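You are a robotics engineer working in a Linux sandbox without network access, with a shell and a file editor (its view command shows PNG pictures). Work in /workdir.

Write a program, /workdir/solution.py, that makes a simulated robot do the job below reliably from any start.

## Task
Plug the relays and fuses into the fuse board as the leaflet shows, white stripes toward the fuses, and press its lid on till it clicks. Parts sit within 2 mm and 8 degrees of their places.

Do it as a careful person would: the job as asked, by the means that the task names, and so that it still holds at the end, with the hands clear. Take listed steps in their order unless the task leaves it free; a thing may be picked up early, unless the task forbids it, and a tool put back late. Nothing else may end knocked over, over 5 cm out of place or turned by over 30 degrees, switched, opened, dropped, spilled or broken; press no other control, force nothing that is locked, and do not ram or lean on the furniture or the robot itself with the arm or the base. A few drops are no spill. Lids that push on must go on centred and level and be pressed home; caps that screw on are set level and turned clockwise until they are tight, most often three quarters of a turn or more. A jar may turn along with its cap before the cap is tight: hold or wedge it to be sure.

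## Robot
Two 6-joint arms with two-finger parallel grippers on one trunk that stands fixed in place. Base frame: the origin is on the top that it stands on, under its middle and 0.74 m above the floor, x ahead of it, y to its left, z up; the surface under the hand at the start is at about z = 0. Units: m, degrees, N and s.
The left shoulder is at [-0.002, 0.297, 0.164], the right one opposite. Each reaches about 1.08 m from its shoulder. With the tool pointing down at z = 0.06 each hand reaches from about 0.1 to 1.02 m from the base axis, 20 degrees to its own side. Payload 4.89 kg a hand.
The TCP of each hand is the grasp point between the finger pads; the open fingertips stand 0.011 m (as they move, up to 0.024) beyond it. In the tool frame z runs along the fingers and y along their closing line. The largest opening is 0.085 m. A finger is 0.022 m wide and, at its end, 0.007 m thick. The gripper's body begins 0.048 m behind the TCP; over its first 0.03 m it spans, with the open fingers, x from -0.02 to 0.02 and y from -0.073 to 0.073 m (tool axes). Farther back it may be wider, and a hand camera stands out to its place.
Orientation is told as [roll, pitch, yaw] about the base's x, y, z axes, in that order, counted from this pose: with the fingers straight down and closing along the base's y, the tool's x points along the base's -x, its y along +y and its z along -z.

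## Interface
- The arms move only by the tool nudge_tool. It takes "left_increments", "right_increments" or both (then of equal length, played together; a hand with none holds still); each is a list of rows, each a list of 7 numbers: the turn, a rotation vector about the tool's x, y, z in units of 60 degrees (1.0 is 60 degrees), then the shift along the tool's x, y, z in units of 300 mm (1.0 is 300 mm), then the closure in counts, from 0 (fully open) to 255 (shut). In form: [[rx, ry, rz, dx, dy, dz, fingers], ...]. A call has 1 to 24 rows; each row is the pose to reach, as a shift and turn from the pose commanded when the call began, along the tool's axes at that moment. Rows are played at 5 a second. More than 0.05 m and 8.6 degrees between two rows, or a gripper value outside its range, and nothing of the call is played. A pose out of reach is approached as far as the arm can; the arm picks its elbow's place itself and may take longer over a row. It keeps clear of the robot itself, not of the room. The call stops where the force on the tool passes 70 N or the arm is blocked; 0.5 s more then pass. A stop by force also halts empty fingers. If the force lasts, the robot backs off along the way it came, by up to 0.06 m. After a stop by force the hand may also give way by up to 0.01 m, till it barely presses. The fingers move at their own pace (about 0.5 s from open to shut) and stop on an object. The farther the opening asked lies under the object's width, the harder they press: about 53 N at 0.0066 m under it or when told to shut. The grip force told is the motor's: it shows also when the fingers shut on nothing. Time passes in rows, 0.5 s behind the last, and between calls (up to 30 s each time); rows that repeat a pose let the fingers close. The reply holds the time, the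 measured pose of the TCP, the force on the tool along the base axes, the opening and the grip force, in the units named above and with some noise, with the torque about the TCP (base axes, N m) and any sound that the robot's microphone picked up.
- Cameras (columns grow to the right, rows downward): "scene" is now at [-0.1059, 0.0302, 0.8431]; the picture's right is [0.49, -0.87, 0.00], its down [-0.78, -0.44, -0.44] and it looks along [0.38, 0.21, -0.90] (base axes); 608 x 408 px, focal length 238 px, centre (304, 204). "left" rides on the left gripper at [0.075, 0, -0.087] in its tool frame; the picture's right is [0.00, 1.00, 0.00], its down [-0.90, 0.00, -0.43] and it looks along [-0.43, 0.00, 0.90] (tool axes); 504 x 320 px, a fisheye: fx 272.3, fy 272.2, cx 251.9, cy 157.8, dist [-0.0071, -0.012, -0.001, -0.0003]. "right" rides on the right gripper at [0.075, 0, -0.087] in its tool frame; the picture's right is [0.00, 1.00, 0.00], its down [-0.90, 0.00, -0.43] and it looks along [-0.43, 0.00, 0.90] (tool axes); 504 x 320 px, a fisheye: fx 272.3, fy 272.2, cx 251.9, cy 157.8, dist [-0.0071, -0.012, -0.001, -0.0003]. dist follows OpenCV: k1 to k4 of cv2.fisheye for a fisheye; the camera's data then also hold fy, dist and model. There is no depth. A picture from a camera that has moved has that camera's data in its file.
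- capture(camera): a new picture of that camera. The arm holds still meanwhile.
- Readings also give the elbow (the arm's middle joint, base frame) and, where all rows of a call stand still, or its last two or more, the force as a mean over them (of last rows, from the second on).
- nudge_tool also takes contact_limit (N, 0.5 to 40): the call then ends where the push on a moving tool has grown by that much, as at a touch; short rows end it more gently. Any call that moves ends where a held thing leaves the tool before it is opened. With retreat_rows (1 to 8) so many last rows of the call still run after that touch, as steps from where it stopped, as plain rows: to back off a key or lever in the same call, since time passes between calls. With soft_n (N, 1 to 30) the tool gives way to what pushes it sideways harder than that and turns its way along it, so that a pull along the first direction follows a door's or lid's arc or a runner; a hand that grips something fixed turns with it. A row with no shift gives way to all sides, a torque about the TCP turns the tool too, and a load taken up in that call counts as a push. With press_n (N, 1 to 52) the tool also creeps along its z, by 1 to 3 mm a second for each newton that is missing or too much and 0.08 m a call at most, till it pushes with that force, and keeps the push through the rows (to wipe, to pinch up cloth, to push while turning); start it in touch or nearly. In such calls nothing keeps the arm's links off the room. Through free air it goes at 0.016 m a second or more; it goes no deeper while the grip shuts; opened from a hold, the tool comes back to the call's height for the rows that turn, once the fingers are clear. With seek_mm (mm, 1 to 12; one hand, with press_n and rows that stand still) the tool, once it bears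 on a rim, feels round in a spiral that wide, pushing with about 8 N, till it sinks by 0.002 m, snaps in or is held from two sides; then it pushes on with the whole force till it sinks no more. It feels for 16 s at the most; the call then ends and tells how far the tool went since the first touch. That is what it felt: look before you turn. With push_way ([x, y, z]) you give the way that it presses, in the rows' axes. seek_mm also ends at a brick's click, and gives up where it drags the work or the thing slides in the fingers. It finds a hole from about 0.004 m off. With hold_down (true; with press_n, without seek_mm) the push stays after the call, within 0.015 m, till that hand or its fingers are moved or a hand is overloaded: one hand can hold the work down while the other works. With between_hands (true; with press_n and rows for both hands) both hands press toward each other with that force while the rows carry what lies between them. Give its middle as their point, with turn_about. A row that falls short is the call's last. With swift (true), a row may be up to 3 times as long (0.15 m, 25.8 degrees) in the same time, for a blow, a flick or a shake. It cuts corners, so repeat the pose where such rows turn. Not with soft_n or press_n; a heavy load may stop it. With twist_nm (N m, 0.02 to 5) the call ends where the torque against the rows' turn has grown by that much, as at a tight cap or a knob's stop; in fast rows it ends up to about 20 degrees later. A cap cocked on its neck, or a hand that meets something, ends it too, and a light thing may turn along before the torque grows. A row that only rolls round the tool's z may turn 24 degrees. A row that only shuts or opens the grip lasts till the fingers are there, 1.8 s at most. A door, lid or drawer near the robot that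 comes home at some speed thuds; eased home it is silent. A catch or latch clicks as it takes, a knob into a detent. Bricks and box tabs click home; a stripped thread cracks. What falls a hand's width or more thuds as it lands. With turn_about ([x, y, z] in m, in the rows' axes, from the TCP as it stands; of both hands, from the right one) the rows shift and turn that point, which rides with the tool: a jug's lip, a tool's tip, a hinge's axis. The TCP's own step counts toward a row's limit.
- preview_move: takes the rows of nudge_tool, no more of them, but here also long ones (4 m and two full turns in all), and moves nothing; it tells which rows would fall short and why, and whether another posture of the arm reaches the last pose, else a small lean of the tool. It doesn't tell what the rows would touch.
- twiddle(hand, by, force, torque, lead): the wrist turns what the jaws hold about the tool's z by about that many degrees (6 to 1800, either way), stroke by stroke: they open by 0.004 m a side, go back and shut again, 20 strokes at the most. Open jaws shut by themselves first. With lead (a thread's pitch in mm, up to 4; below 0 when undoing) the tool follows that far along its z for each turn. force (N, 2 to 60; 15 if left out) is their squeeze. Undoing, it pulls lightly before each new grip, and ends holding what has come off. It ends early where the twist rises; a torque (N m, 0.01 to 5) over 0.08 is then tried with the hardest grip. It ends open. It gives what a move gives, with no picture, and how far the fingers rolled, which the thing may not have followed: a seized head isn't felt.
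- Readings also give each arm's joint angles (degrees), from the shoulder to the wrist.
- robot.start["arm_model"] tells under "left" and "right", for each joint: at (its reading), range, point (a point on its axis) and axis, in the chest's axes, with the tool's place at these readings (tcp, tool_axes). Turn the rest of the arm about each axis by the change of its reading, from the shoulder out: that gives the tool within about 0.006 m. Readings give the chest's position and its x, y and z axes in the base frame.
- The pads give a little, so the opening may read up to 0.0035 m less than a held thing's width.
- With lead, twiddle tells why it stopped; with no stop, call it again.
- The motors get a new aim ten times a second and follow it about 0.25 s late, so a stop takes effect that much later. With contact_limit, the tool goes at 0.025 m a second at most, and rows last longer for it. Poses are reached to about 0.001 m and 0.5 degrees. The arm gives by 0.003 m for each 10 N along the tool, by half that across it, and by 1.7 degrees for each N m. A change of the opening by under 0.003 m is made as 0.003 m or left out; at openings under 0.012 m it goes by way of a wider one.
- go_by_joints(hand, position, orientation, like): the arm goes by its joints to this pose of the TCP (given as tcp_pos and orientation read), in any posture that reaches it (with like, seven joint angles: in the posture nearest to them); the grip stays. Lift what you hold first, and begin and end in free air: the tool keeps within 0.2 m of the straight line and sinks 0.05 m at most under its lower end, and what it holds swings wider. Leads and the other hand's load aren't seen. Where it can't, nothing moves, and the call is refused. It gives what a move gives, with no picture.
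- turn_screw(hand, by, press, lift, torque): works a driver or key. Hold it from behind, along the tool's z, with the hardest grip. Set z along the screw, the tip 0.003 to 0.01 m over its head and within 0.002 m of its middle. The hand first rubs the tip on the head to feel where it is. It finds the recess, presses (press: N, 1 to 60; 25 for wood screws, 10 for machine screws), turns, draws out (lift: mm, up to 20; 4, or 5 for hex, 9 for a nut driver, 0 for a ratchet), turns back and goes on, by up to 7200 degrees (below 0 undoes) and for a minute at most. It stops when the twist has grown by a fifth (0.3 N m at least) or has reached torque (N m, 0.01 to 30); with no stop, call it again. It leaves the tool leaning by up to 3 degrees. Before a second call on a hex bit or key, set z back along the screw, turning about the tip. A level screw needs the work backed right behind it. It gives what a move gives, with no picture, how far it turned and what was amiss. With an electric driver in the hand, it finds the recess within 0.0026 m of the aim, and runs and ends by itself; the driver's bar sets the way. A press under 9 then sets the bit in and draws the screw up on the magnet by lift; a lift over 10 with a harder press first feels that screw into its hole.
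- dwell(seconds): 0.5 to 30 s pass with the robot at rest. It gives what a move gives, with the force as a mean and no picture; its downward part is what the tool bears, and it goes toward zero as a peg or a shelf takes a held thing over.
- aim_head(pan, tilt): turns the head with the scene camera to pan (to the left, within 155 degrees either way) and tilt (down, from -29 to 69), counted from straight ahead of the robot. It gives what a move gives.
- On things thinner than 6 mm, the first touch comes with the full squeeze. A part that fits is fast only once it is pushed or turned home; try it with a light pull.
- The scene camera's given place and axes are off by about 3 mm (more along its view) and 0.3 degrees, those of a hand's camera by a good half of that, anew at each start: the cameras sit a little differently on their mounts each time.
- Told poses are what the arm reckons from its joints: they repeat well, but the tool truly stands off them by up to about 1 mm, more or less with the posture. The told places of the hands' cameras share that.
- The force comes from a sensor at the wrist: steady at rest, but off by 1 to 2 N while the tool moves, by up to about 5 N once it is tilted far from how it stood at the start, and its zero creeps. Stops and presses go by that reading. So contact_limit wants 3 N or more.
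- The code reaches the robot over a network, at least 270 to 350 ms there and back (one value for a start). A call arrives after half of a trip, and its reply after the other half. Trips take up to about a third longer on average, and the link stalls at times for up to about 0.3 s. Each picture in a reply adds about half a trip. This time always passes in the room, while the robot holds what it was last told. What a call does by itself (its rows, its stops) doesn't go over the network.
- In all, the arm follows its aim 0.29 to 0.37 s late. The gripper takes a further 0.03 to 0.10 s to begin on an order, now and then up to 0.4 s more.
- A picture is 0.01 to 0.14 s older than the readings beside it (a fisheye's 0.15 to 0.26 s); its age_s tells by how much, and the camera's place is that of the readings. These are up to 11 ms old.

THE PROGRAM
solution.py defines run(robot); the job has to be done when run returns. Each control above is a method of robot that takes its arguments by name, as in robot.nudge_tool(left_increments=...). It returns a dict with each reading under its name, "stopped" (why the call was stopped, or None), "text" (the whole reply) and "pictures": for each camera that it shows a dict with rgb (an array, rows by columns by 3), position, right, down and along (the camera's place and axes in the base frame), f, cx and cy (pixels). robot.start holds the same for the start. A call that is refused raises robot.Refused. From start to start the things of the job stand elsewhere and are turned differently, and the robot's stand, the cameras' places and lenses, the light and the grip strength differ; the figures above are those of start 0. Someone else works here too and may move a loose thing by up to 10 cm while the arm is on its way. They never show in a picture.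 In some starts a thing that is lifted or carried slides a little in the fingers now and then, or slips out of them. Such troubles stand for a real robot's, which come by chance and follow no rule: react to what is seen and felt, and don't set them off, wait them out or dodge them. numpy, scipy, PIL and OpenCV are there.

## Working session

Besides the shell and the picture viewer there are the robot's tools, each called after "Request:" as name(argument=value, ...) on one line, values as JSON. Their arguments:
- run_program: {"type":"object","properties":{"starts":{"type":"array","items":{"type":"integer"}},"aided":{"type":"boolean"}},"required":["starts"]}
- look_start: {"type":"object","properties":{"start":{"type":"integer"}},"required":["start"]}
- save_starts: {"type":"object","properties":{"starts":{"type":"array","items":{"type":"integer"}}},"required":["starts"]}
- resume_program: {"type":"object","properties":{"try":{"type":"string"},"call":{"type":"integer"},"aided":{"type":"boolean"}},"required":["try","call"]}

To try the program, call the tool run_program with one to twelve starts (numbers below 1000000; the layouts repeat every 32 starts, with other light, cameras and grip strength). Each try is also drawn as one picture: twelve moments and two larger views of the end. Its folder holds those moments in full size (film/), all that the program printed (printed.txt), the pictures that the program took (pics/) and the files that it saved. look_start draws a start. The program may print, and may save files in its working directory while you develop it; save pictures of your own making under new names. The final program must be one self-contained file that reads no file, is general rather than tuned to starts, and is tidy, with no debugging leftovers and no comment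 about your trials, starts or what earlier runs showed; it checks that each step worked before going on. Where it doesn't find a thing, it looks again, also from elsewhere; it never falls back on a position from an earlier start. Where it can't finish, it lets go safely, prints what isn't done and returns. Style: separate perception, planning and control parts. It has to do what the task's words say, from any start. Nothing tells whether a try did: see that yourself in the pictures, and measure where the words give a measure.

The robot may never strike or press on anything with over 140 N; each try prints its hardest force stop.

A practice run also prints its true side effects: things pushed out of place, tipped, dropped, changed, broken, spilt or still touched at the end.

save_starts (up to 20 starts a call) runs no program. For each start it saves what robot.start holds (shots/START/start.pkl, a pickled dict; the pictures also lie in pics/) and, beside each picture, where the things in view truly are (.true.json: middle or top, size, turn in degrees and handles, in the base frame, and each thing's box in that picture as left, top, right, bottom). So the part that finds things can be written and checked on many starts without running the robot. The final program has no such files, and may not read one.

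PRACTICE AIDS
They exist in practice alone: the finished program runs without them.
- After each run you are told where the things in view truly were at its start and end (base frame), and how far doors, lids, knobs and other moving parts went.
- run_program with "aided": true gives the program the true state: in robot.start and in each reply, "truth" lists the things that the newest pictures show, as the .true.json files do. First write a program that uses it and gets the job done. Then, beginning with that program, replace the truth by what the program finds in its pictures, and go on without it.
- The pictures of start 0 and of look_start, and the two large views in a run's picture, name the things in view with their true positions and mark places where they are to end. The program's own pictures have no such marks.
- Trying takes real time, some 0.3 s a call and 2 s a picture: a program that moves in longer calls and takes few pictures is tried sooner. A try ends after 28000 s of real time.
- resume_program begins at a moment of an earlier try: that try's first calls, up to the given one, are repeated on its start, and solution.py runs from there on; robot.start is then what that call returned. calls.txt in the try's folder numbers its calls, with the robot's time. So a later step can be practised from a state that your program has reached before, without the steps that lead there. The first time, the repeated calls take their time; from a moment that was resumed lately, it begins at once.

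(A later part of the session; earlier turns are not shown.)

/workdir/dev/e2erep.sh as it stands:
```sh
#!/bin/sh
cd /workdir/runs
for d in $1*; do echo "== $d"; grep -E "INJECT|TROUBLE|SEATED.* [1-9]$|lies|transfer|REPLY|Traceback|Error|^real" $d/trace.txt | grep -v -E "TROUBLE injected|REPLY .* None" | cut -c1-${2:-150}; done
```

```bash
cd /workdir; for s in 147 150 154 155 157 158; do dev/e2erep.sh 041_start$s 130 | grep -v -E "Traceback|SystemError" | awk '{k=$0; sub(/^\[[0-9]+\] /,"",k); if (k!=p) print; p=k}' | head -32; done
```

```text
== 041_start147
[68] REPLY nudge_tool stopped in row 2 (right hand): it sank and bears again, or is held from two sides; the commanded pose is now
[81] INJECT drop green 0.0280 0.452 5 [0.13 0.18 0.14]
[136] lies [103.58 107.22  14.  ] [-0.  1.  0.]
[140] transfer [ 260.81 -270.81   14.  ] [0. 1. 0.] 0.0000
[158] lies [ 270. -280.   14.] [0. 1. 0.]
[160] transfer [ 270. -280.   11.] [0. 0. 1.] 60.000
[175] lies [ 270. -280.   24.] [0. 0. 1.]
[196] TROUBLE it is no longer where it was
[263] lies [ 268.71 -203.98   24.  ] [-0.  0.  1.]
[282] SEATED PUMP relay 2
[453] INJECT drop red 0.0191 0.602 5 [ 0.11 -0.18  0.13]
[508] lies [ 104.39 -186.88   20.55] [-0.  1. -0.]
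[1324] TROUBLE the arm can't get a grip on it where it fell
real 2506 s
== 041_start150
[38] INJECT drop black 0.0280 0.866 4 [0.18 0.04 0.13]
[106] TROUBLE it is nowhere to be seen
[329] TROUBLE it is not in its block
[384] TROUBLE it is nowhere to be seen
[503] lies [144.23  60.55  29.39] [-0.31  0.2   0.93]
[521] SEATED HORN relay 3
[583] INJECT drop red 0.0292 0.917 6 [ 0.14 -0.05  0.13]
[627] TROUBLE it is nowhere to be seen
real 3167 s
== 041_start154
[91] INJECT drop green 0.0280 0.728 6 [0.15 0.06 0.14]
[163] lies [130.48 142.03  14.  ] [-0.  1. -0.]
[170] transfer [ 205.32 -243.41   29.  ] [0. 0. 1.] 60.000
[188] lies [ 205.32 -243.41   42.  ] [0. 0. 1.]
[197] REPLY nudge_tool stopped in row 3 (left hand): the force on the tool changed by as much as was asked; the commanded pose now
[197] TROUBLE stopped in row 3 (left hand): the force on the tool changed by as much as was asked; the commanded pose now lies on 
[264] lies [ 206.13 -242.65   42.  ] [0. 0. 1.]
[284] SEATED PUMP relay 2
[439] INJECT drop red 0.0191 0.415 2 [ 0.19 -0.26  0.12]
[611] TROUBLE it is nowhere to be seen
real 2046 s
== 041_start155
[75] INJECT drop green 0.0280 0.219 1 [0.04 0.16 0.13]
[121] SEATED PUMP relay 1
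[251] INJECT drop blue 0.0292 0.720 8 [ 0.17 -0.05  0.15]
[306] lies [168.54 -57.17  44.39] [-0.  1. -0.]
[310] transfer [ 340.   -199.2     4.45] [0. 1. 0.] 0.0000
[327] lies [ 340.   -210.      4.45] [0. 1. 0.]
[329] transfer [  99.31 -256.32   18.  ] [ 0. -0.  1.] 45.002
[350] lies [  99.31 -256.32   28.8 ] [ 0. -0.  1.]
[376] TROUBLE it does not click home
[444] lies [  96.58 -261.33   22.45] [ 0.  1. -0.]
[448] transfer [ 350.8  -280.      4.45] [0. 1. 0.] 0.0000
[458] REPLY nudge_tool stopped in row 17 (left hand): the held thing left the tool; the commanded pose is now the measured one ['s
[458] TROUBLE stopped in row 17 (left hand): the held thing left the tool; the commanded pose is now the measured one
[512] lies [ 315.93 -294.2     4.45] [ 0. -1. -0.]
[514] transfer [  92.87 -277.98   18.  ] [0. 0. 1.] 45.000
[525] REPLY nudge_tool stopped in row 6 (left hand): the held thing left the tool; the commanded pose is now the measured one ['st
[525] TROUBLE stopped in row 6 (left hand): the held thing left the tool; the commanded pose is now the measured one
[589] lies [ 305.59 -289.55    4.45] [-0. -1. -0.]
[591] transfer [  92.88 -277.94   18.  ] [-0.  0.  1.] 45.001
[609] lies [  92.88 -277.94   28.8 ] [-0.  0.  1.]
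[627] SEATED large 60 A fuse 4
[792] TROUBLE the arm can't get a grip on it
[942] TROUBLE the left arm fell short
real 2253 s
== 041_start157
[76] INJECT drop green 0.0280 0.896 8 [0.19 0.   0.13]
[150] lies [ 71.   -47.55  13.  ] [ 0.  0. -1.]
[155] TROUBLE the arm can't get a grip on it where it fell
[218] lies [ 71.51 -48.3   13.  ] [-0. -0. -1.]
[226] TROUBLE the arm can't get a grip on it where it fell
[289] lies [ 71.77 -47.98  13.  ] [-0. -0. -1.]
[297] TROUBLE the arm can't get a grip on it where it fell
[366] lies [ 71.57 -48.16  13.  ] [ 0. -0. -1.]
[374] TROUBLE the arm can't get a grip on it where it fell
[550] INJECT drop red 0.0191 0.834 5 [ 0.13 -0.12  0.12]
[607] lies [ 328.91 -122.48    2.55] [ 0.  1. -0.]
[611] transfer [ 195.76 -214.24    9.55] [1. 0. 0.] 60.000
[618] TROUBLE the fingers did not close on it
[675] lies [ 332.53 -127.02    2.55] [ 0. -1. -0.]
[679] transfer [247.47 229.51  53.55] [-1.  0.  0.] 60.000
[687] TROUBLE the fingers did not close on it
[743] lies [ 337.22 -133.02    2.55] [ 0.  1. -0.]
[747] transfer [ 195.76 -214.24    9.55] [1. 0. 0.] 60.000
[764] lies [ 200.   -210.      9.55] [1. 0. 0.]
[766] transfer [  26.23 -235.97   18.01] [-0. -0.  1.] 45.001
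[785] lies [  26.23 -235.97   24.01] [-0. -0.  1.]
[803] SEATED small 10 A fuse 3
real 2434 s
== 041_start158
[107] INJECT drop black 0.0280 0.693 8 [0.19 0.05 0.15]
[179] lies [-15.22 186.49  14.  ] [-0.  1.  0.]
[188] transfer [ 340. -267.   14.] [0. 1. 0.] 0.0000
[205] lies [ 340. -280.   14.] [0. 1. 0.]
[213] transfer [ 201.08 -286.95   29.  ] [0. 0. 1.] 60.000
[231] lies [ 201.08 -286.95   42.  ] [0. 0. 1.]
[255] SEATED HORN relay 1
[421] INJECT drop yellow 0.0191 0.466 4 [ 0.21 -0.21  0.13]
[476] lies [ 215.32 -223.6    20.39] [-0.06  0.97  0.22]
[480] transfer [  54.   -210.      2.55] [0. 1. 0.] 15.000
[487] TROUBLE the fingers did not close on it
[544] lies [ 189.63 -220.89   20.55] [-0. -1. -0.]
[553] transfer [  54.   -210.      2.55] [ 0. -1.  0.] 0.0000
[569] lies [  60.   -210.      2.55] [ 0. -1.  0.]
[576] transfer [ 223.58 -304.71   18.  ] [-0.  0.  1.] 30.001
[593] lies [ 223.58 -304.71   24.  ] [-0.  0.  1.]
[613] TROUBLE it does not click home
real 2100 s
```

```bash
cd /workdir; for s in 148 149 151 152 153 156; do dev/e2erep.sh 041_start$s 130 | grep -v -E "Traceback|SystemError|transfer" | awk '{k=$0; sub(/^\[[0-9]+\] /,"",k); if (k!=p) print; p=k}' | head -32; done; for d in runs/041*; do grep -m1 " scores " $d/trace.txt; done
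```

```text
== 041_start148
[103] INJECT drop black 0.0280 0.308 2 [0.09 0.12 0.13]
[150] SEATED HORN relay 1
[204] INJECT drop green 0.0292 0.307 2 [ 0.17 -0.27  0.14]
[259] lies [ 171.2  -284.58   22.45] [ 0.  1. -0.]
[279] lies [ 163.57 -308.72   28.8 ] [ 0. -0.  1.]
[298] SEATED large 30 A fuse 1
real 1216 s
== 041_start149
[46] INJECT drop black 0.0280 0.630 4 [0.11 0.1  0.13]
[108] lies [145.   173.82  13.  ] [ 0.  0. -1.]
[189] lies [ 340. -210.   14.] [1. 0. 0.]
[207] lies [ 340. -280.   24.] [0. 0. 1.]
[245] SEATED START relay 1
[464] INJECT drop yellow 0.0191 0.203 1 [ 0.19 -0.25  0.12]
[519] lies [ 147.49 -259.16   20.55] [-0. -1.  0.]
[539] lies [ 185.52 -244.35   24.  ] [ 0. -0.  1.]
[558] SEATED small 20 A fuse 1
real 1643 s
== 041_start151
[74] INJECT drop green 0.0280 0.487 5 [0.13 0.17 0.14]
[129] lies [171.61 181.52  14.  ] [-1.  0.  0.]
[141] TROUBLE it is no longer where it was
[198] lies [155.61 271.43  14.  ] [-1.  0.  0.]
[229] lies [ 227.74 -268.55   42.  ] [0. 0. 1.]
[265] SEATED PUMP relay 2
[406] INJECT drop blue 0.0191 0.298 1 [ 0.26 -0.21  0.12]
[466] lies [ 309.54 -234.65    2.55] [ 0. -1. -0.]
[481] REPLY nudge_tool stopped in row 24 (left hand): the held thing left the tool; the commanded pose is now the measured one ['s
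[481] TROUBLE stopped in row 24 (left hand): the held thing left the tool; the commanded pose is now the measured one
[542] lies [  65.17 -231.67    2.55] [ 0.  1. -0.]
[562] lies [  60.   -210.      2.55] [0. 1. 0.]
[582] lies [ 260.34 -212.25   24.  ] [ 0. -0.  1.]
[600] SEATED small 15 A fuse 2
real 1922 s
== 041_start152
[91] INJECT drop green 0.0280 0.684 6 [0.15 0.06 0.13]
[163] lies [153.5  194.15  14.  ] [ 1.  0. -0.]
[184] lies [ 340. -210.   14.] [0. 1. 0.]
[196] REPLY nudge_tool stopped in row 14 (right hand): the held thing left the tool; the commanded pose is now the measured one ['
[196] TROUBLE stopped in row 14 (right hand): the held thing left the tool; the commanded pose is now the measured one
[262] lies [ 275.79 -284.42   14.  ] [ 1. -0. -0.]
[286] lies [ 340. -210.   14.] [ 0. -1.  0.]
[304] lies [ 340. -210.   24.] [0. 0. 1.]
[328] SEATED PUMP relay 2
[375] INJECT drop orange 0.0292 0.397 2 [ 0.15 -0.21  0.13]
[430] lies [ 171.44 -232.63   32.6 ] [ 1.  0. -0.]
[451] lies [ 142.44 -240.98   28.8 ] [-0. -0.  1.]
[469] SEATED large 40 A fuse 1
[621] REPLY nudge_tool stopped in row 5 (right hand): the held thing left the tool; the commanded pose is now the measured one ['s
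[621] TROUBLE stopped in row 5 (right hand): the held thing left the tool; the commanded pose is now the measured one
[657] REPLY nudge_tool stopped in row 4 (right hand): the held thing left the tool; the commanded pose is now the measured one ['s
[657] TROUBLE stopped in row 4 (right hand): the held thing left the tool; the commanded pose is now the measured one
[701] SEATED lid 2
real 2124 s
== 041_start153
[95] INJECT drop black 0.0280 0.751 9 [0.2  0.01 0.14]
[167] lies [-12.89 186.03  13.  ] [-0. -0. -1.]
[201] TROUBLE there is no clear way for the arm
[268] lies [-12.46 186.02  13.  ] [ 0.  0. -1.]
[359] lies [ 340. -280.   14.] [ 0. -1.  0.]
[385] lies [ 340. -280.   24.] [0. 0. 1.]
[408] SEATED HORN relay 2
[539] INJECT drop red 0.0191 0.421 2 [ 0.11 -0.25  0.12]
[638] SEATED small 10 A fuse 1
real 1766 s
== 041_start156
[93] INJECT drop black 0.0280 0.632 5 [0.19 0.05 0.14]
[165] lies [184.19 124.96  17.23] [ 0.13  0.98 -0.14]
[193] lies [ 87.65 187.95  32.  ] [0. 1. 0.]
[203] TROUBLE it is no longer where it was
[264] lies [ 86.96 179.96  32.  ] [ 0.  1. -0.]
[284] lies [  60. -210.   24.] [0. 0. 1.]
[307] SEATED HORN relay 2
[438] INJECT drop red 0.0191 0.581 5 [ 0.2  -0.2   0.13]
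[493] lies [ 174.97 -138.65    2.55] [-0.  1. -0.]
[513] lies [  60.   -210.      2.55] [0. 1. 0.]
[533] lies [ 214.41 -327.07   24.01] [-0. -0.  1.]
[551] SEATED small 10 A fuse 1
[592] REPLY nudge_tool stopped in row 4 (right hand): the held thing left the tool; the commanded pose is now the measured one ['s
[592] TROUBLE stopped in row 4 (right hand): the held thing left the tool; the commanded pose is now the measured one
[635] SEATED lid 1
real 1883 s
[28] scores [0.89 0.52 0.88 0.89]
[28] scores [0.67 0.93 0.95 0.68]
[29] scores [0.75 0.89 0.95 0.63]
[29] scores [0.8  0.9  0.98 0.6 ]
[28] scores [0.9  0.73 0.59 0.89]
[28] scores [0.88 0.64 0.73 0.91]
[28] scores [0.75 0.77 0.99 0.72]
[28] scores [0.71 0.87 0.87 0.65]
[29] scores [0.88 0.62 0.81 0.85]
[28] scores [0.92 0.59 0.72 0.88]
[29] scores [0.87 0.57 0.94 0.84]
[28] scores [0.92 0.8  0.69 0.89]
```

```bash
cd /workdir; ls; wc -l src/*.py final_v3.py solution.py; cat mk.sh
```

```text
dev
final_v3.py
mk.sh
pics
runs
shots
solution.py
src
src_v1
src_v2
src_v3a
src_v3b
src_v3c
src_v3d
src_v4a
src_v4b
src_v4c
src_v4d
start0
tmp
    33 src/00_head.py
    13 src/01_trace.py
   112 src/10_geometry.py
   178 src/20_kit.py
   221 src/30_fit.py
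   133 src/35_scene.py
   207 src/40_models.py
   110 src/45_strays.py
   269 src/50_plan.py
   154 src/60_arm.py
   465 src/70_job.py
  1496 final_v3.py
  1971 solution.py
  5362 total
#!/bin/sh
cd /workdir
python - "$@" <<'PY'
import glob,sys,ast
final = sys.argv[1:] == ['final']
parts=[open(f).read().strip('\n') for f in sorted(glob.glob('src/*.py')) if not (final and 'trace' in f)]
text='\n\n\n'.join(parts)+'\n'
if final:
    text=''.join(l for l in text.splitlines(True) if not l.lstrip().startswith('trace('))
else:
    text+=''.join(open(f).read() for f in ['dev/tail.py']+sys.argv[1:])
ast.parse(text); open('solution.py','w').write(text)
PY
```

```bash
cd /workdir; cat src/00_head.py src/01_trace.py src/10_geometry.py src/20_kit.py
```

```text
"""Plugs the relays and fuses into the fuse board and presses its lid on.

The head's camera finds the board, the lid and the two blocks of parts; the hand cameras measure them
closely. Each part is gripped, carried over its socket, felt in and pushed till it clicks, and is then
looked at in its place. After any trouble the hand is freed and the bench is looked over anew.
"""

import contextlib
import copy
import itertools
import math
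from dataclasses import dataclass, replace
from functools import cache, partial
from typing import NamedTuple

import cv2
import numpy as np
from scipy import ndimage
from scipy.optimize import linear_sum_assignment
from scipy.spatial.transform import Rotation


class Trouble(Exception):
    """A step did not come out as it should."""


class OutOfReach(Trouble):
    """The working arm can't get to where a step needs it."""


class FellShort(Trouble):
    """A move ended before its goal, though nothing stopped it."""



def trace(*what):
    pass



def yaw_of(pose):
    return np.degrees(np.arctan2(pose[1, 0] - pose[0, 1], pose[0, 0] + pose[1, 1]))


def tilt_of(pose):
    return np.degrees(np.arccos(np.clip(pose[2, 2], -1, 1)))
# ----------------------------------------------------------------------------
# Geometry: a pose is a 4 x 4 matrix, lengths are in metres, angles in degrees
# ----------------------------------------------------------------------------

MM = 0.001
UP = np.array([0.0, 0.0, 1.0])
FINGERS_DOWN = np.diag([-1.0, 1.0, -1.0])


def pose_of(place=(0, 0, 0), axes=None):
    pose = np.eye(4)
    pose[:3, 3] = place
    if axes is not None:
        pose[:3, :3] = axes
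    return pose


def shifted(x=0.0, y=0.0, z=0.0):
    return pose_of((x, y, z))


def turned(x=0.0, y=0.0, z=0.0):
    """The pose turned by this rotation vector."""
    return pose_of(axes=cv2.Rodrigues(np.radians([x, y, z]))[0])


def stepped(step):
    """The pose for six numbers: a shift and a rotation vector."""
    pose = turned(*step[3:6])
    pose[:3, 3] = step[:3]
    return pose


def inverse(pose):
    return pose_of(-pose[:3, :3].T @ pose[:3, 3], pose[:3, :3].T)


def carry(pose, points):
    return np.asarray(points) @ pose[:3, :3].T + pose[:3, 3]


def step_between(a, b):
    """The shift and rotation vector from pose a to pose b, in a's axes."""
    change = inverse(a) @ b
    return np.r_[change[:3, 3], Rotation.from_matrix(change[:3, :3]).as_rotvec(degrees=True)]


def gap_between(a, b):
    """The distance and the angle between two poses."""
    step = step_between(a, b)
    return np.linalg.norm(step[:3]), np.linalg.norm(step[3:])


def level_pose(x, y, z, yaw):
    return shifted(x, y, z) @ turned(z=yaw)


def unit(vectors):
    return vectors / np.maximum(np.linalg.norm(vectors, axis=-1, keepdims=True), 1e-12)


def nearest_axis(way):
    """The axis, forward or backward, that is nearest to this direction."""
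    return np.sign(way) * (np.arange(3) == np.abs(way).argmax())


def corners_of(low, high):
    return np.array(list(itertools.product(*zip(low, high))), float)


def grid_of(low, high, pitch):
    """Points that fill the box from low to high."""
    axes = [np.linspace(a, b, math.ceil((b - a) / pitch - 1e-6) + 1) for a, b in zip(low, high)]
    return np.stack(np.meshgrid(*axes), -1).reshape(-1, len(axes))


def away_from(poses, points, distance):
    """Those of the points that lie, seen from above, at least this far from each of the poses."""
    for pose in poses:
        points = points[np.linalg.norm(points[:, :2] - pose[:2, 3], axis=1) > distance]
    return points


class Box(NamedTuple):
    pose: np.ndarray
    low: np.ndarray
    high: np.ndarray

    def at(self, pose):
        return self._replace(pose=pose @ self.pose)

    def grown(self, margin):
        return Box(self.pose, np.subtract(self.low, margin), np.add(self.high, margin))

    def points(self, pitch):
        return carry(self.pose, grid_of(self.low, self.high, pitch))

    def distance(self, points):
        """How far the points lie outside; below zero inside."""
        local = carry(inverse(self.pose), points)
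        beyond = np.maximum(self.low - local, local - self.high)
        return np.linalg.norm(np.maximum(beyond, 0), axis=-1) + np.minimum(beyond.max(-1), 0)

    def hides(self, eye, points):
        """Which of the lines from the eye to the points pass through the box."""
        start = carry(inverse(self.pose), eye)
        way = carry(inverse(self.pose), points) - start
        way = np.where(np.abs(way) < 1e-9, 1e-9, way)
        a, b = (self.low - start) / way, (self.high - start) / way
        enter, leave = np.minimum(a, b).max(-1), np.maximum(a, b).min(-1)
        return (enter < leave) & (enter < 1) & (leave > 0)


# ----------------------------------------------------------------------------
# The kit: sizes, colours and the leaflet's plan
# ----------------------------------------------------------------------------

@dataclass(frozen=True)
class Shape:
    """A part's body, with its origin in the middle of the underside. Fingers close along its x."""
    length: float
    width: float
    height: float
    pins: float
    rounding: float
    keyed: bool = False

    @property
    def low(self):
        return np.array([-self.length / 2, -self.width / 2, 0])

    @property
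    def high(self):
        return np.array([self.length / 2, self.width / 2, self.height])

    @property
    def middle(self):
        return self.height / 2 * UP

    def box(self, pose):
        return Box(pose, self.low, self.high)

    def span(self, way):
        """Its size along this direction."""
        return np.abs(way) @ (self.high - self.low)


RELAY = Shape(28 * MM, 28 * MM, 26 * MM, 11 * MM, 2 * MM, keyed=True)
LARGE_FUSE = Shape(29.2 * MM, 8.9 * MM, 21.6 * MM, 12.7 * MM, 0.8 * MM)
SMALL_FUSE = Shape(19.1 * MM, 5.1 * MM, 12 * MM, 6.5 * MM, 0.5 * MM)
LID = Shape(114.6 * MM, 191 * MM, 44 * MM, 0.0, 4 * MM)
HANDLE = Shape(10 * MM, 60 * MM, 20 * MM, 0.0, 2 * MM)
BOARD = Shape(108 * MM, 184 * MM, 40 * MM, 0.0, 2 * MM)
BOARD_FLANGE = 24 * MM
BOARD_FITTINGS = [Box(np.eye(4), *np.array(corners) * MM) for corners in (  # the ledge, the flange and the cable
    ((-58, -96, 0), (58, 96, 32)), ((-45, -119, 0), (45, 119, 7)), ((54, -74, 0), (108, -50, 26)))]
STRIPE = (-9.5 * MM, 0.0, 5.4 * MM, 23.5 * MM)  # on a relay's top: x, y, length, width
BLADES = {RELAY: np.array([(8, 0, 0, 6.3), (0, 8.4, 6.3, 0), (0, -8.4, 6.3, 0), (-8.3, 0, 6.3, 0)]) * MM,
          LARGE_FUSE: np.array([(8.25, 0, 8, 0), (-8.25, 0, 8, 0)]) * MM,
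          SMALL_FUSE: np.array([(4.6, 0, 5.2, 0), (-4.6, 0, 5.2, 0)]) * MM}


@dataclass(frozen=True)
class Socket:
    """A place on the board, counted from the middle of its top, and the part that belongs there."""
    name: str
    shape: Shape
    colour: str
    x: float
    y: float
    z: float = 0.0

    @property
    def place(self):
        return shifted(self.x, self.y, self.z)

    @property
    def depth(self):
        """How far the part goes in."""
        return self.shape.pins - self.z


RELAY_SOCKETS = [Socket(f"{name} relay", RELAY, colour, 26.8 * MM, y * MM) for name, colour, y in (
    ("START", "black", 66), ("FAN", "grey", 22), ("PUMP", "green", -22), ("HORN", "black", -66))]
FUSE_SOCKETS = [Socket(f"{name} fuse", shape, colour, -23.3 * MM, y * MM) for name, shape, colour, y in (
    ("large 40 A", LARGE_FUSE, "orange", -20), ("large 30 A", LARGE_FUSE, "green", 3),
    ("large 50 A", LARGE_FUSE, "red", 26), ("large 20 A", LARGE_FUSE, "yellow", 49),
    ("large 60 A", LARGE_FUSE, "blue", 72), ("small 15 A", SMALL_FUSE, "blue", -79),
    ("small 10 A", SMALL_FUSE, "red", -60), ("small 20 A", SMALL_FUSE, "yellow", -41))]
LID_SOCKET = Socket("lid", LID, "lid", 0.0, 0.0, -8 * MM)


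@dataclass(frozen=True)
class Block:
    """A wooden block, in whose pockets the parts for these sockets stand."""
    shape: Shape
    pockets: tuple
    sockets: tuple


RELAY_BLOCK = Block(Shape(110 * MM, 110 * MM, 18 * MM, 0.0, 1 * MM),
                    tuple(itertools.product((-30 * MM, 30 * MM), repeat=2)), tuple(RELAY_SOCKETS))
FUSE_BLOCK = Block(Shape(110 * MM, 156 * MM, 18 * MM, 0.0, 1 * MM),
                   tuple(itertools.product((-30 * MM, 30 * MM), (-57 * MM, -19 * MM, 19 * MM, 57 * MM))),
                   tuple(FUSE_SOCKETS))
BLOCKS = (RELAY_BLOCK, FUSE_BLOCK)

LEAFLET, WALL = "leaflet", "wall"
LEAFLET_FACE = np.array([[-0.095, 0.21, 0], [-0.095, -0.21, 0], [0.055, -0.21, 0.265], [0.055, 0.21, 0.265]])


class Colour(NamedTuple):
    """Ranges of hue, saturation and value, where the bench counts as white."""
    hue: tuple = (-999, 999)
    saturation: tuple = (-1, 0.27)
    value: tuple = (0.2, 9)


COLOURS = {
    "lid": Colour(value=(0.56, 0.86)), "handle": Colour(value=(-1, 0.42)),
    "black": Colour(value=(-1, 0.38)), "grey": Colour(value=(0.36, 0.8)),
    "red": Colour((-15, 14), (0.2, 2)), "orange": Colour((16, 27), (0.6, 2), (0.45, 9)),
    "yellow": Colour((39, 62), (0.35, 2)), "green": Colour((90, 155), (0.22, 2), (0.12, 9)),
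    "blue": Colour((207, 245), (0.22, 2), (0.3, 9)), "wood": Colour((22, 38), (0.33, 0.64), (0.12, 9)),
}


@dataclass(eq=False)
class Part:
    """A relay, a fuse or the lid, and where it was last seen."""
    shape: Shape
    colour: str
    pose: np.ndarray

    def box(self):
        return self.shape.box(self.pose)

    def bounds(self):
        """A box round the body and the pins."""
        return Box(self.pose, self.shape.low - self.shape.pins * UP, self.shape.high)

    @property
    def middle(self):
        return carry(self.pose, self.shape.middle)

    @property
    def grip(self):
        """The shape that the fingers close on."""
        return HANDLE if self.shape == LID else self.shape

    @property
    def stands(self):
        return self.pose[2, 2] > 0.8

    @property
    def foot(self):
        """The height of its lowest point."""
        return carry(self.pose, corners_of(*self.bounds()[1:]))[:, 2].min()

    def width_in(self, hold):
        """How far apart the fingers are in this hold on it."""
        return self.grip.span(hold[:3, 1]) + self.shape.pins * abs(hold[2, 1])

    def suits(self, socket):
        return (self.shape, self.colour) == (socket.shape, socket.colour)


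def block_of(socket):
    return next(block for block in BLOCKS if socket in block.sockets)


def number_like(socket):
    """How many sockets take the same kind of part as this one."""
    return sum((other.shape, other.colour) == (socket.shape, socket.colour) for other in block_of(socket).sockets)


def fingertip(opening):
    """How far the fingertips stand beyond the TCP."""
    return math.sqrt(0.0575 ** 2 - (opening / 2 - 0.0055) ** 2) - 0.033


def finger_boxes(opening):
    """Boxes round the pads, their backs, the knuckles and the links, in the tool's axes."""
    half, tip = opening / 2, fingertip(opening)
    spans = [(0.011, half, half + 0.0075, tip - 0.038, tip), (0.008, half, half + 0.014, tip - 0.04, tip - 0.006),
             (0.019, half, half + 0.014, tip - 0.06, tip - 0.04), (0.012, half, half + 0.031, tip - 0.06, tip - 0.044),
             (0.018, half / 2, 0.066, -0.09, tip - 0.068)]
    return [Box(turned(z=side), np.array([-x, near, back]), np.array([x, far, front]))
            for x, near, far, back, front in spans for side in (0, 180)]
```

```bash
cd /workdir; cat src/70_job.py
```

```text
# ----------------------------------------------------------------------------
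# Control: getting about, looking, taking and setting down
# ----------------------------------------------------------------------------

ROOMY, SNUG = 0.012, 0.008  # how much wider than a part the fingers are opened
BRUSH = 1.5 * MM  # how far they may reach into a neighbour's box where a fallen part leaves no other way


class Hands:
    """The two arms, of which one works while the other stays parked."""

    def __init__(self, robot, world):
        self.world = world
        self.arms = {side: Arm(robot, side) for side in ("left", "right")}
        self.bases = [shifted(*arm.base) for arm in self.arms.values()]
        self.arm = None

    def route(self, goal, opening, then=(), but=None):
        """A clear path for the working arm to the goal, from which it also reaches `then`; or None."""
        arm = self.arm
        paths = routes(arm.chain, arm.aim, goal, hand_points(opening, arm.load), self.world.obstacles(but))
        return next((path for path in paths if arm.reaches(path + list(then))), None)

    def travel(self, goal):
        path = self.route(goal, self.arm.opening, but=self.arm.load)
        if path is None:
            raise Trouble("there is no clear way for the arm")
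        self.arm.follow(path)

    def park(self):
        if self.arm is not None:
            self.travel(self.arm.home)
            self.arm.swing(FOLDED, PARKED)
            self.arm = None

    def use(self, side):
        if self.arm is not self.arms[side]:
            self.park()
            self.arm = self.arms[side]
            self.arm.swing(FOLDED, READY)

    def look_from(self, poses):
        """A picture from the first of these poses that the arm can get to, or None."""
        for pose in poses:
            path = self.route(pose, self.arm.opening)
            if path is not None:
                with contextlib.suppress(FellShort):
                    self.arm.follow(path)
                    return self.arm.look()
        return None

    def look_around(self, point, stations):
        """Pictures of a point from stations, each a turn from the arm's inward yaw and a distance.

        Out of a corner with no direct way home, the arm then goes back as it came.
        """
        arm, views, trail = self.arm, [], []
        arm.set_opening(WIDE_OPEN)
        for turn, distance in stations:
            trail.append(arm.aim)
            views.append(self.look_from(views_of(point, arm.inward + turn + np.array([0, 20, -20]), distance)))
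        while trail and self.route(arm.home, arm.opening) is None:
            self.travel(trail.pop())
        if not any(views):
            raise OutOfReach("the arm can't get to where it would look from")
        return [view for view in views if view is not None]

    def sight(self, part, rise=0.0):
        """The part's exact pose, if it shows where it should be or up to `rise` above; else None."""
        views = self.look_around(carry(part.pose, part.shape.height * UP), [(-25, 0.08), (25, 0.07)])
        return measure([view.behind(self.world.screens(but=part)) for view in views], part, MM, rise)

    def look_down(self):
        """A picture of the whole bench, from high above it."""
        arm = self.arm
        arm.set_opening(WIDE_OPEN)
        self.travel(pose_of((0.34, arm.base[1] / 4, 0.68), FINGERS_DOWN) @ turned(z=90) @ inverse(arm.mount))
        return arm.look()

    def has_room(self, part, hold, play=SNUG, shunned=(), leeway=0.0):
        """Whether the arm can be at this hold on the part, with the fingers this much wider than it."""
        chain, hand = self.arm.chain, hand_points(part.width_in(hold) + play)
        obstacles = [*self.world.obstacles(but=part), *shunned]
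        return is_clear(chain, chain.solve(part.pose @ hold), hand, obstacles, -leeway)

    def approach(self, part, hold, play=SNUG):
        """A path to just above this hold on the part, or None."""
        return self.route(above(part) @ hold, part.width_in(hold) + play, [part.pose @ hold])

    def take(self, part, hold, play, path):
        """Goes along the path, looks where the part is exactly, and closes the fingers on it."""
        arm, width = self.arm, part.width_in(hold)
        trace("hold", part.colour, tilt_of(part.pose @ hold @ pose_of(axes=FINGERS_DOWN)), yaw_of(part.pose @ hold @ pose_of(axes=FINGERS_DOWN)))
        arm.set_opening(width + play)
        arm.follow(path)
        pose = measure([arm.look().behind(self.world.screens(but=part))], part, 4 * MM)
        if pose is None:
            raise Trouble("it is no longer where it was")
        part.pose = pose
        if gap_between(arm.aim, above(part) @ hold)[0] > 0.002:
            arm.slide(above(part) @ hold)
        if part.stands:
            arm.settle(pose @ hold, contact_limit=6)
        else:
            arm.alight(pose @ hold)
        miss = step_between(inverse(hold), inverse(arm.pose) @ pose)
        arm.set_opening(0)
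        if abs(arm.opening - width) > 0.002:
            raise Trouble("the fingers did not close on it")
        centred = miss * np.r_[1 - np.abs(hold[:3, 1]), np.abs(hold[:3, 1])]
        arm.load, arm.origin = replace(part, pose=inverse(hold) @ stepped(centred)), pose
        self.world.loose = [other for other in self.world.loose if other is not part]

    def grip(self, part, seat):
        """Grips a standing part in a way that also lets the arm set it down on the seat."""
        for play, hold in itertools.product((ROOMY, SNUG), holds_on(part, self.arm.base)):
            roomy = self.has_room(replace(part, pose=seat), hold) and self.has_room(part, hold, play)
            path = roomy and self.approach(part, hold, play)
            if path:
                return self.take(part, hold, play, path)
        raise OutOfReach("the arm can't get a grip on it")

    def transfer(self, part, attitude, places, useful=lambda end: True, leeway=0.0):
        """A way to take a fallen part to one of the places, in this attitude: hold, path to it and end; or None."""
        fits = partial(self.has_room, shunned=robot_boxes(self.arm.base))
        ends = [replace(part, pose=place @ attitude) for place in places]
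        holds = (hold for hold in holds_between(part, attitude) if fits(part, hold, leeway=leeway))
        ways = ((hold, end) for hold in itertools.islice(holds, 20)
                for end in itertools.islice((end for end in ends if fits(hovering(end), hold) and useful(end)), 2))
        for hold, end in itertools.islice(ways, 12):
            path = self.approach(part, hold)
            if path and self.approach(hovering(end), hold):
                return hold, path, end
        return None

    def right(self, part, pocket):
        """Sets a fallen part upright: in this pocket, or with none on a free place. Gives it as it then is.

        Where one move won't do that, it is laid on its side at a place from which one will.
        """
        places, shape = self.world.free_places(self.bases), part.shape
        goal = (resting(shape, turned()), places) if pocket is None else (turned(), [pocket, pocket @ turned(z=180)])
        leads_on = cache(lambda end: self.transfer(end, *goal))
        aims = [goal] + [(resting(shape, side), places, leads_on) for side in SIDES]
        for leeway, aim in itertools.product((0.0, BRUSH), aims):
            way = self.transfer(part, *aim, leeway=leeway)
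            if way is not None:
                hold, path, end = way
                trace("transfer", end.pose[:3, 3] * 1e3, end.pose[2, :3], tilt_of(end.pose @ hold @ pose_of(axes=FINGERS_DOWN)))
                self.take(part, hold, SNUG, path)
                return self.set_down(end.pose)
        raise OutOfReach("the arm can't get a grip on it where it fell")

    def bring_over(self, seat, clearance):
        """Carries the load to above the seat and looks whether it slid. Gives the tool's pose for seating it."""
        arm = self.arm
        arm.rise(arm.load.shape.pins + 0.008, pace=0.005)
        self.travel(shifted(z=clearance) @ seat @ inverse(arm.load.pose))
        if not arm.holds():
            raise Trouble("it slipped out of the fingers")
        pose = arm.pose @ arm.load.pose
        arm.load.pose = inverse(arm.pose) @ shifted(z=-slide_of(arm.look(), replace(arm.load, pose=pose))) @ pose
        return seat @ inverse(arm.load.pose)

    def enter(self, goal, depth, force):
        """Sets the load into an opening of this depth. Only where it is in does it give way to a push."""
        arm = self.arm
        rim = goal[2, 3] + depth
        arm.settle(shifted(z=depth + 0.002) @ goal, pace=0.008)
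        arm.push(rim, 12)
        touch = arm.height

        def entered():
            return arm.clicked or touch - arm.height > 0.9 * MM or rim - arm.height > 3.8 * MM

        if not entered():
            arm.push(touch, 22)
        if not entered():
            arm.seek(force)
        if not entered():
            raise Trouble("it does not find its way in")

    def press_home(self, goal):
        arm = self.arm
        for force in (18, 28, 38, 48, 56):
            was_clicked = arm.clicked
            if was_clicked and arm.height - goal[2, 3] < 0.6 * MM:
                break
            arm.push(goal[2, 3], force)
            if was_clicked or arm.force[2] > 50:
                break
        arm.ease()
        if not arm.clicked and not (arm.height - goal[2, 3] < MM and arm.stands_pull()):
            raise Trouble("it does not click home")

    def let_go(self, pose):
        """Opens the fingers and draws them off the load, which stays at this pose. Gives it as a part."""
        arm = self.arm
        part, arm.load = replace(arm.load, pose=pose), None
        arm.set_opening(arm.opening + SNUG)
        arm.rise(0.03, pace=0.01)
        return part

    def plug(self, socket):
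        """Pushes the load home in the socket, lets go of it and checks that it sits there. Gives it as a part."""
        arm, seat = self.arm, self.arm.board @ socket.place
        arm.clicked, goal = False, seat @ inverse(arm.load.pose)
        if gap_between(arm.pose, goal)[0] > socket.depth - MM:
            goal = self.bring_over(seat, socket.depth + (0.035 if socket.shape == LID else 0.012))
            self.enter(goal, socket.depth, 45 if socket.shape in (RELAY, LID) else 31)
        self.press_home(goal)
        part = self.let_go(seat)
        if measure([arm.look().behind(self.world.screens())], part, MM) is None and self.sight(part) is None:
            raise Trouble("it does not show in its place")
        return part

    def set_down(self, seat):
        """Sets the load down in a pocket or on a level top. Gives it as a part."""
        arm, pins = self.arm, self.arm.load.shape.pins
        arm.clicked, goal = False, self.bring_over(seat, pins + 0.012)
        if pins and any(box.distance(carry(seat, -pins / 2 * UP)) < 0 for box in self.world.obstacles()):
            self.enter(goal, pins, 12)
            arm.push(goal[2, 3], 2)
            arm.ease()
        else:
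            arm.alight(goal)
        return self.let_go(seat)

    def clear(self):
        """After a trouble: puts back what is still held, and draws the fingers off whatever they were at.

        What has once failed to go back is lowered onto whatever is under it.
        """
        arm = self.arm
        if arm is None:
            return
        arm.aim = arm.pose
        if arm.load is not None and arm.holds():
            origin, arm.origin = arm.origin, None
            if origin is not None:
                self.set_down(origin)
            else:
                arm.lower()
        arm.load = None
        if arm.height < 0.12:
            arm.set_opening(arm.opening + 0.006)
            with contextlib.suppress(FellShort):
                arm.rise(0.04, pace=0.01)


# ----------------------------------------------------------------------------
# The job
# ----------------------------------------------------------------------------

HEAD_AIMS = ((0, 69), (20, 62), (-20, 62))
LOOK_TURNS = (0, 0, 60, -60, 0)  # one for each attempt at a step


class Job:
    """The steps of the job, and how to go on after a trouble."""

    def __init__(self, robot):
        self.robot = robot
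        self.world = World()
        self.hands = Hands(robot, self.world)
        self.scene_error = np.eye(4)
        self.pockets, self.strays = {}, {}
        self.muddled, self.retries = False, 0

    def overview(self, source):
        """A view of the whole bench: from the head at an aim, or from high up with the camera of one side's hand."""
        if source in self.hands.arms:
            self.hands.use(source)
            return self.hands.look_down()
        self.hands.park()
        self.robot.aim_head(pan=source[0], tilt=source[1])
        view = View(self.robot.capture(camera="scene")["pictures"]["scene"])
        view.pose = inverse(self.scene_error) @ view.pose
        return view

    def survey(self):
        """Finds the large things, from one place after the other. Each further attempt begins elsewhere."""
        sources, found, poses = HEAD_AIMS + tuple(self.hands.arms), {}, self.world.poses
        for source in sources[self.retries:] + sources[:self.retries]:
            found = find_things(self.overview(source), self.hands.bases, poses.get(BOARD), source in HEAD_AIMS) | found
            poses.update(found)
            if all(thing in found for thing in (BOARD, LID, *BLOCKS)) and LEAFLET in poses:
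                break
        self.world.loose = []

    def measure_board(self):
        """Finds the board's slots with the working arm's camera, and how far off the scene camera is."""
        arm, poses = self.hands.arm, self.world.poses
        board = self.world.pose_of(BOARD)
        views = self.hands.look_around(carry(board, BOARD.height * UP),
                                       [(-2 * arm.inward, 0.08), (-arm.inward, 0.08), (0, 0.1), (0, 0.05)])
        top, correction, support = calibrate([view.behind(self.world.screens()) for view in views], board)
        if support < 0.75:
            del poses[BOARD]
            raise Trouble("the board's slots don't show where they should")
        arm.board, arm.mount = top, arm.mount @ correction
        error = shifted(*board[:2, 3] - top[:2, 3])
        self.scene_error = error @ self.scene_error
        poses.update({thing: inverse(error) @ pose for thing, pose in poses.items()})
        poses[BOARD] = top @ shifted(z=-BOARD.height)

    def with_either_arm(self, pose, step):
        """Does a step at this pose with the arm that reaches across to it, or else with the other."""
        sides = ("right", "left") if pose[1, 3] > 0 else ("left", "right")
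        for side in sides:
            self.hands.use(side)
            if self.hands.arm.board is None:
                self.measure_board()
            try:
                return step()
            except OutOfReach:
                if side == sides[-1]:
                    raise

    def look_at(self, thing, height, model):
        """Measures a block or the lid with a hand camera, and gives the pictures."""
        pose, turn = self.world.pose_of(thing), LOOK_TURNS[self.retries]
        views = self.with_either_arm(pose, lambda: self.hands.look_around(
            carry(self.world.poses[thing], height * UP), [(turn - 25, 0.12), (turn + 25, 0.1)]))
        fit = fit_outline(views, model, self.world.poses[thing])
        trace("locate", fit.pose[:2, 3] * 1e3, yaw_of(fit.pose), fit.support)
        if fit.support < 0.5:
            raise Trouble("it is no longer where it was")
        self.world.poses[thing] = fit.pose
        return views

    def find_in_block(self, socket):
        """A part for this socket from those that stand in its block; None if one of its kind is astray."""
        world, block = self.world, block_of(socket)
        if not any(part.suits(socket) for part in world.loose):
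            views = self.look_at(block, block.shape.height, outline_model(block.shape))
            world.loose = [part for part in read_pockets(views, block, world.poses[block]) if part is not None]
            trace("parts", [(p.colour, round(p.shape.length * 1e3), round(yaw_of(p.pose))) for p in world.loose])
        if self.retries:
            world.loose = [part for part in world.loose if not part.suits(socket) or self.hands.sight(part) is not None]
        if sum(part.suits(socket) for part in world.loose + world.seated) < number_like(socket):
            return None
        part = next(part for part in world.loose if part.suits(socket))
        self.pockets[socket] = inverse(world.poses[block]) @ part.pose
        return part

    def seek_stray(self, socket, last_seen):
        """Seeks the socket's part along the way from where it was last seen to the board, and measures it."""
        def look(points, turns, distance):
            stations = [(LOOK_TURNS[self.retries] / 2 + turn, distance) for turn in turns]
            return [view.behind(self.world.solids())
                    for point in points for view in self.hands.look_around(point, stations)]

        shape, colour, boxes = socket.shape, socket.colour, self.world.obstacles()
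        wide = look(np.linspace(last_seen[:3, 3], self.world.pose_of(BOARD)[:3, 3], 3), (-35, 35), 0.16)
        for point in spot_patches(wide, shape, colour, self.hands.bases):
            rough = fit_body(wide, shape, colour, point, 0.015, boxes)
            trace("patch", point * 1e3, rough.score)
            if rough.score > 1.1:
                point = carry(rough.pose, shape.middle)
                close = look([point], (-75, -25, 25, 75), 0.08)
                fine = fit_body(close, shape, colour, point, 0.0, boxes)
                trace("stray", fine.score)
                if rough.score + fine.score > 2.55:
                    return fit_stray(close, Part(shape, colour, fine.pose), boxes)
        raise Trouble("it is nowhere to be seen")

    def recover(self, socket):
        """Finds a part that has fallen and gets it to stand: a relay on its pins, a fuse in its pocket."""
        block = self.world.pose_of(block_of(socket))
        if not self.retries or not (socket.shape.keyed or socket in self.pockets):
            raise Trouble("it is not in its block")
        pocket = None if socket.shape.keyed else block @ self.pockets[socket]
        last_seen = self.strays.get(socket, block)
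        part = self.with_either_arm(last_seen, lambda: self.seek_stray(socket, last_seen))
        for _ in range(4):
            trace("lies", part.middle * 1e3, part.pose[2, :3])
            self.strays[socket] = part.pose
            if part.stands:
                return part
            part = self.with_either_arm(block, lambda: self.hands.right(part, pocket))
        raise Trouble("it does not come to stand")

    def find_fallen_lid(self):
        """Seeks the lid along its way to the board."""
        pose = self.world.pose_of(LID)
        way = [pose, *straight(pose, self.world.pose_of(BOARD), 6)]
        stations = [(-share * self.hands.arm.inward, 0.16) for share in (0, 0.5, 1, 1.5)]
        fit = fit_fallen_lid(self.hands.look_around(carry(way[3], LID.height * UP), stations), way)
        trace("fallen lid", carry(fit.pose, 0.032 * UP), yaw_of(fit.pose), tilt_of(fit.pose), fit.support)
        if fit.support < 0.45:
            raise Trouble("it is nowhere to be seen")
        self.world.poses[LID] = fit.pose

    def find_lid(self):
        try:
            self.look_at(LID, LID.height, lid_model)
        except Trouble:
            if not self.retries:
                raise
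            self.with_either_arm(self.world.pose_of(LID), self.find_fallen_lid)
        return Part(LID, LID_SOCKET.colour, self.world.poses[LID])

    def find_in_socket(self, socket):
        """The part that a broken-off attempt has left standing in this socket, or None."""
        def step():
            seat = self.hands.arm.board @ socket.place
            return self.hands.sight(Part(socket.shape, socket.colour, seat), socket.depth)

        pose = self.with_either_arm(self.world.pose_of(BOARD), step) if self.retries else None
        return None if pose is None else Part(socket.shape, socket.colour, pose)

    def fill(self, socket):
        """Finds the socket's part, takes it there and pushes it home."""
        def grip():
            seat = self.hands.arm.board @ socket.place
            if not part.shape.keyed and part.pose[:3, 0] @ seat[:3, 0] < 0:
                part.pose = part.pose @ turned(z=180)
            self.hands.grip(part, seat)

        part = self.find_in_socket(socket)
        if part is None:
            part = self.find_lid() if socket.shape == LID else self.find_in_block(socket) or self.recover(socket)
        self.with_either_arm(part.pose, grip)
        self.world.seat(self.hands.plug(socket))

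    def attempt(self, name, step, *arguments):
        """Does a step. After a trouble it frees the hand, looks anew at the bench and tries again."""
        trace("step", name)
        for retries in range(len(LOOK_TURNS)):
            self.retries = retries
            try:
                if self.muddled:
                    self.hands.clear()
                    self.survey()
                    self.muddled = False
                step(*arguments)
                return True
            except (Trouble, self.robot.Refused) as trouble:
                trace("TROUBLE", trouble)
                self.muddled, reason = True, trouble
        print(f"Not done: {name} ({reason}).")
        return False

    def begin(self):
        for arm in self.hands.arms.values():
            arm.stow()

    def run(self):
        if not self.attempt("the job", self.begin):
            return
        filled = []
        for sockets in (RELAY_SOCKETS, FUSE_SOCKETS, [LID_SOCKET]):
            if LID_SOCKET in sockets and not all(filled):
                print("Not done: the lid (parts are missing under it).")
                break
            self.attempt("looking over the bench", self.survey)
            filled += [self.attempt(f"the {socket.name}", self.fill, socket) for socket in sockets]
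        self.attempt("parking the arm", self.hands.park)


def run(robot):
    Job(robot).run()
```

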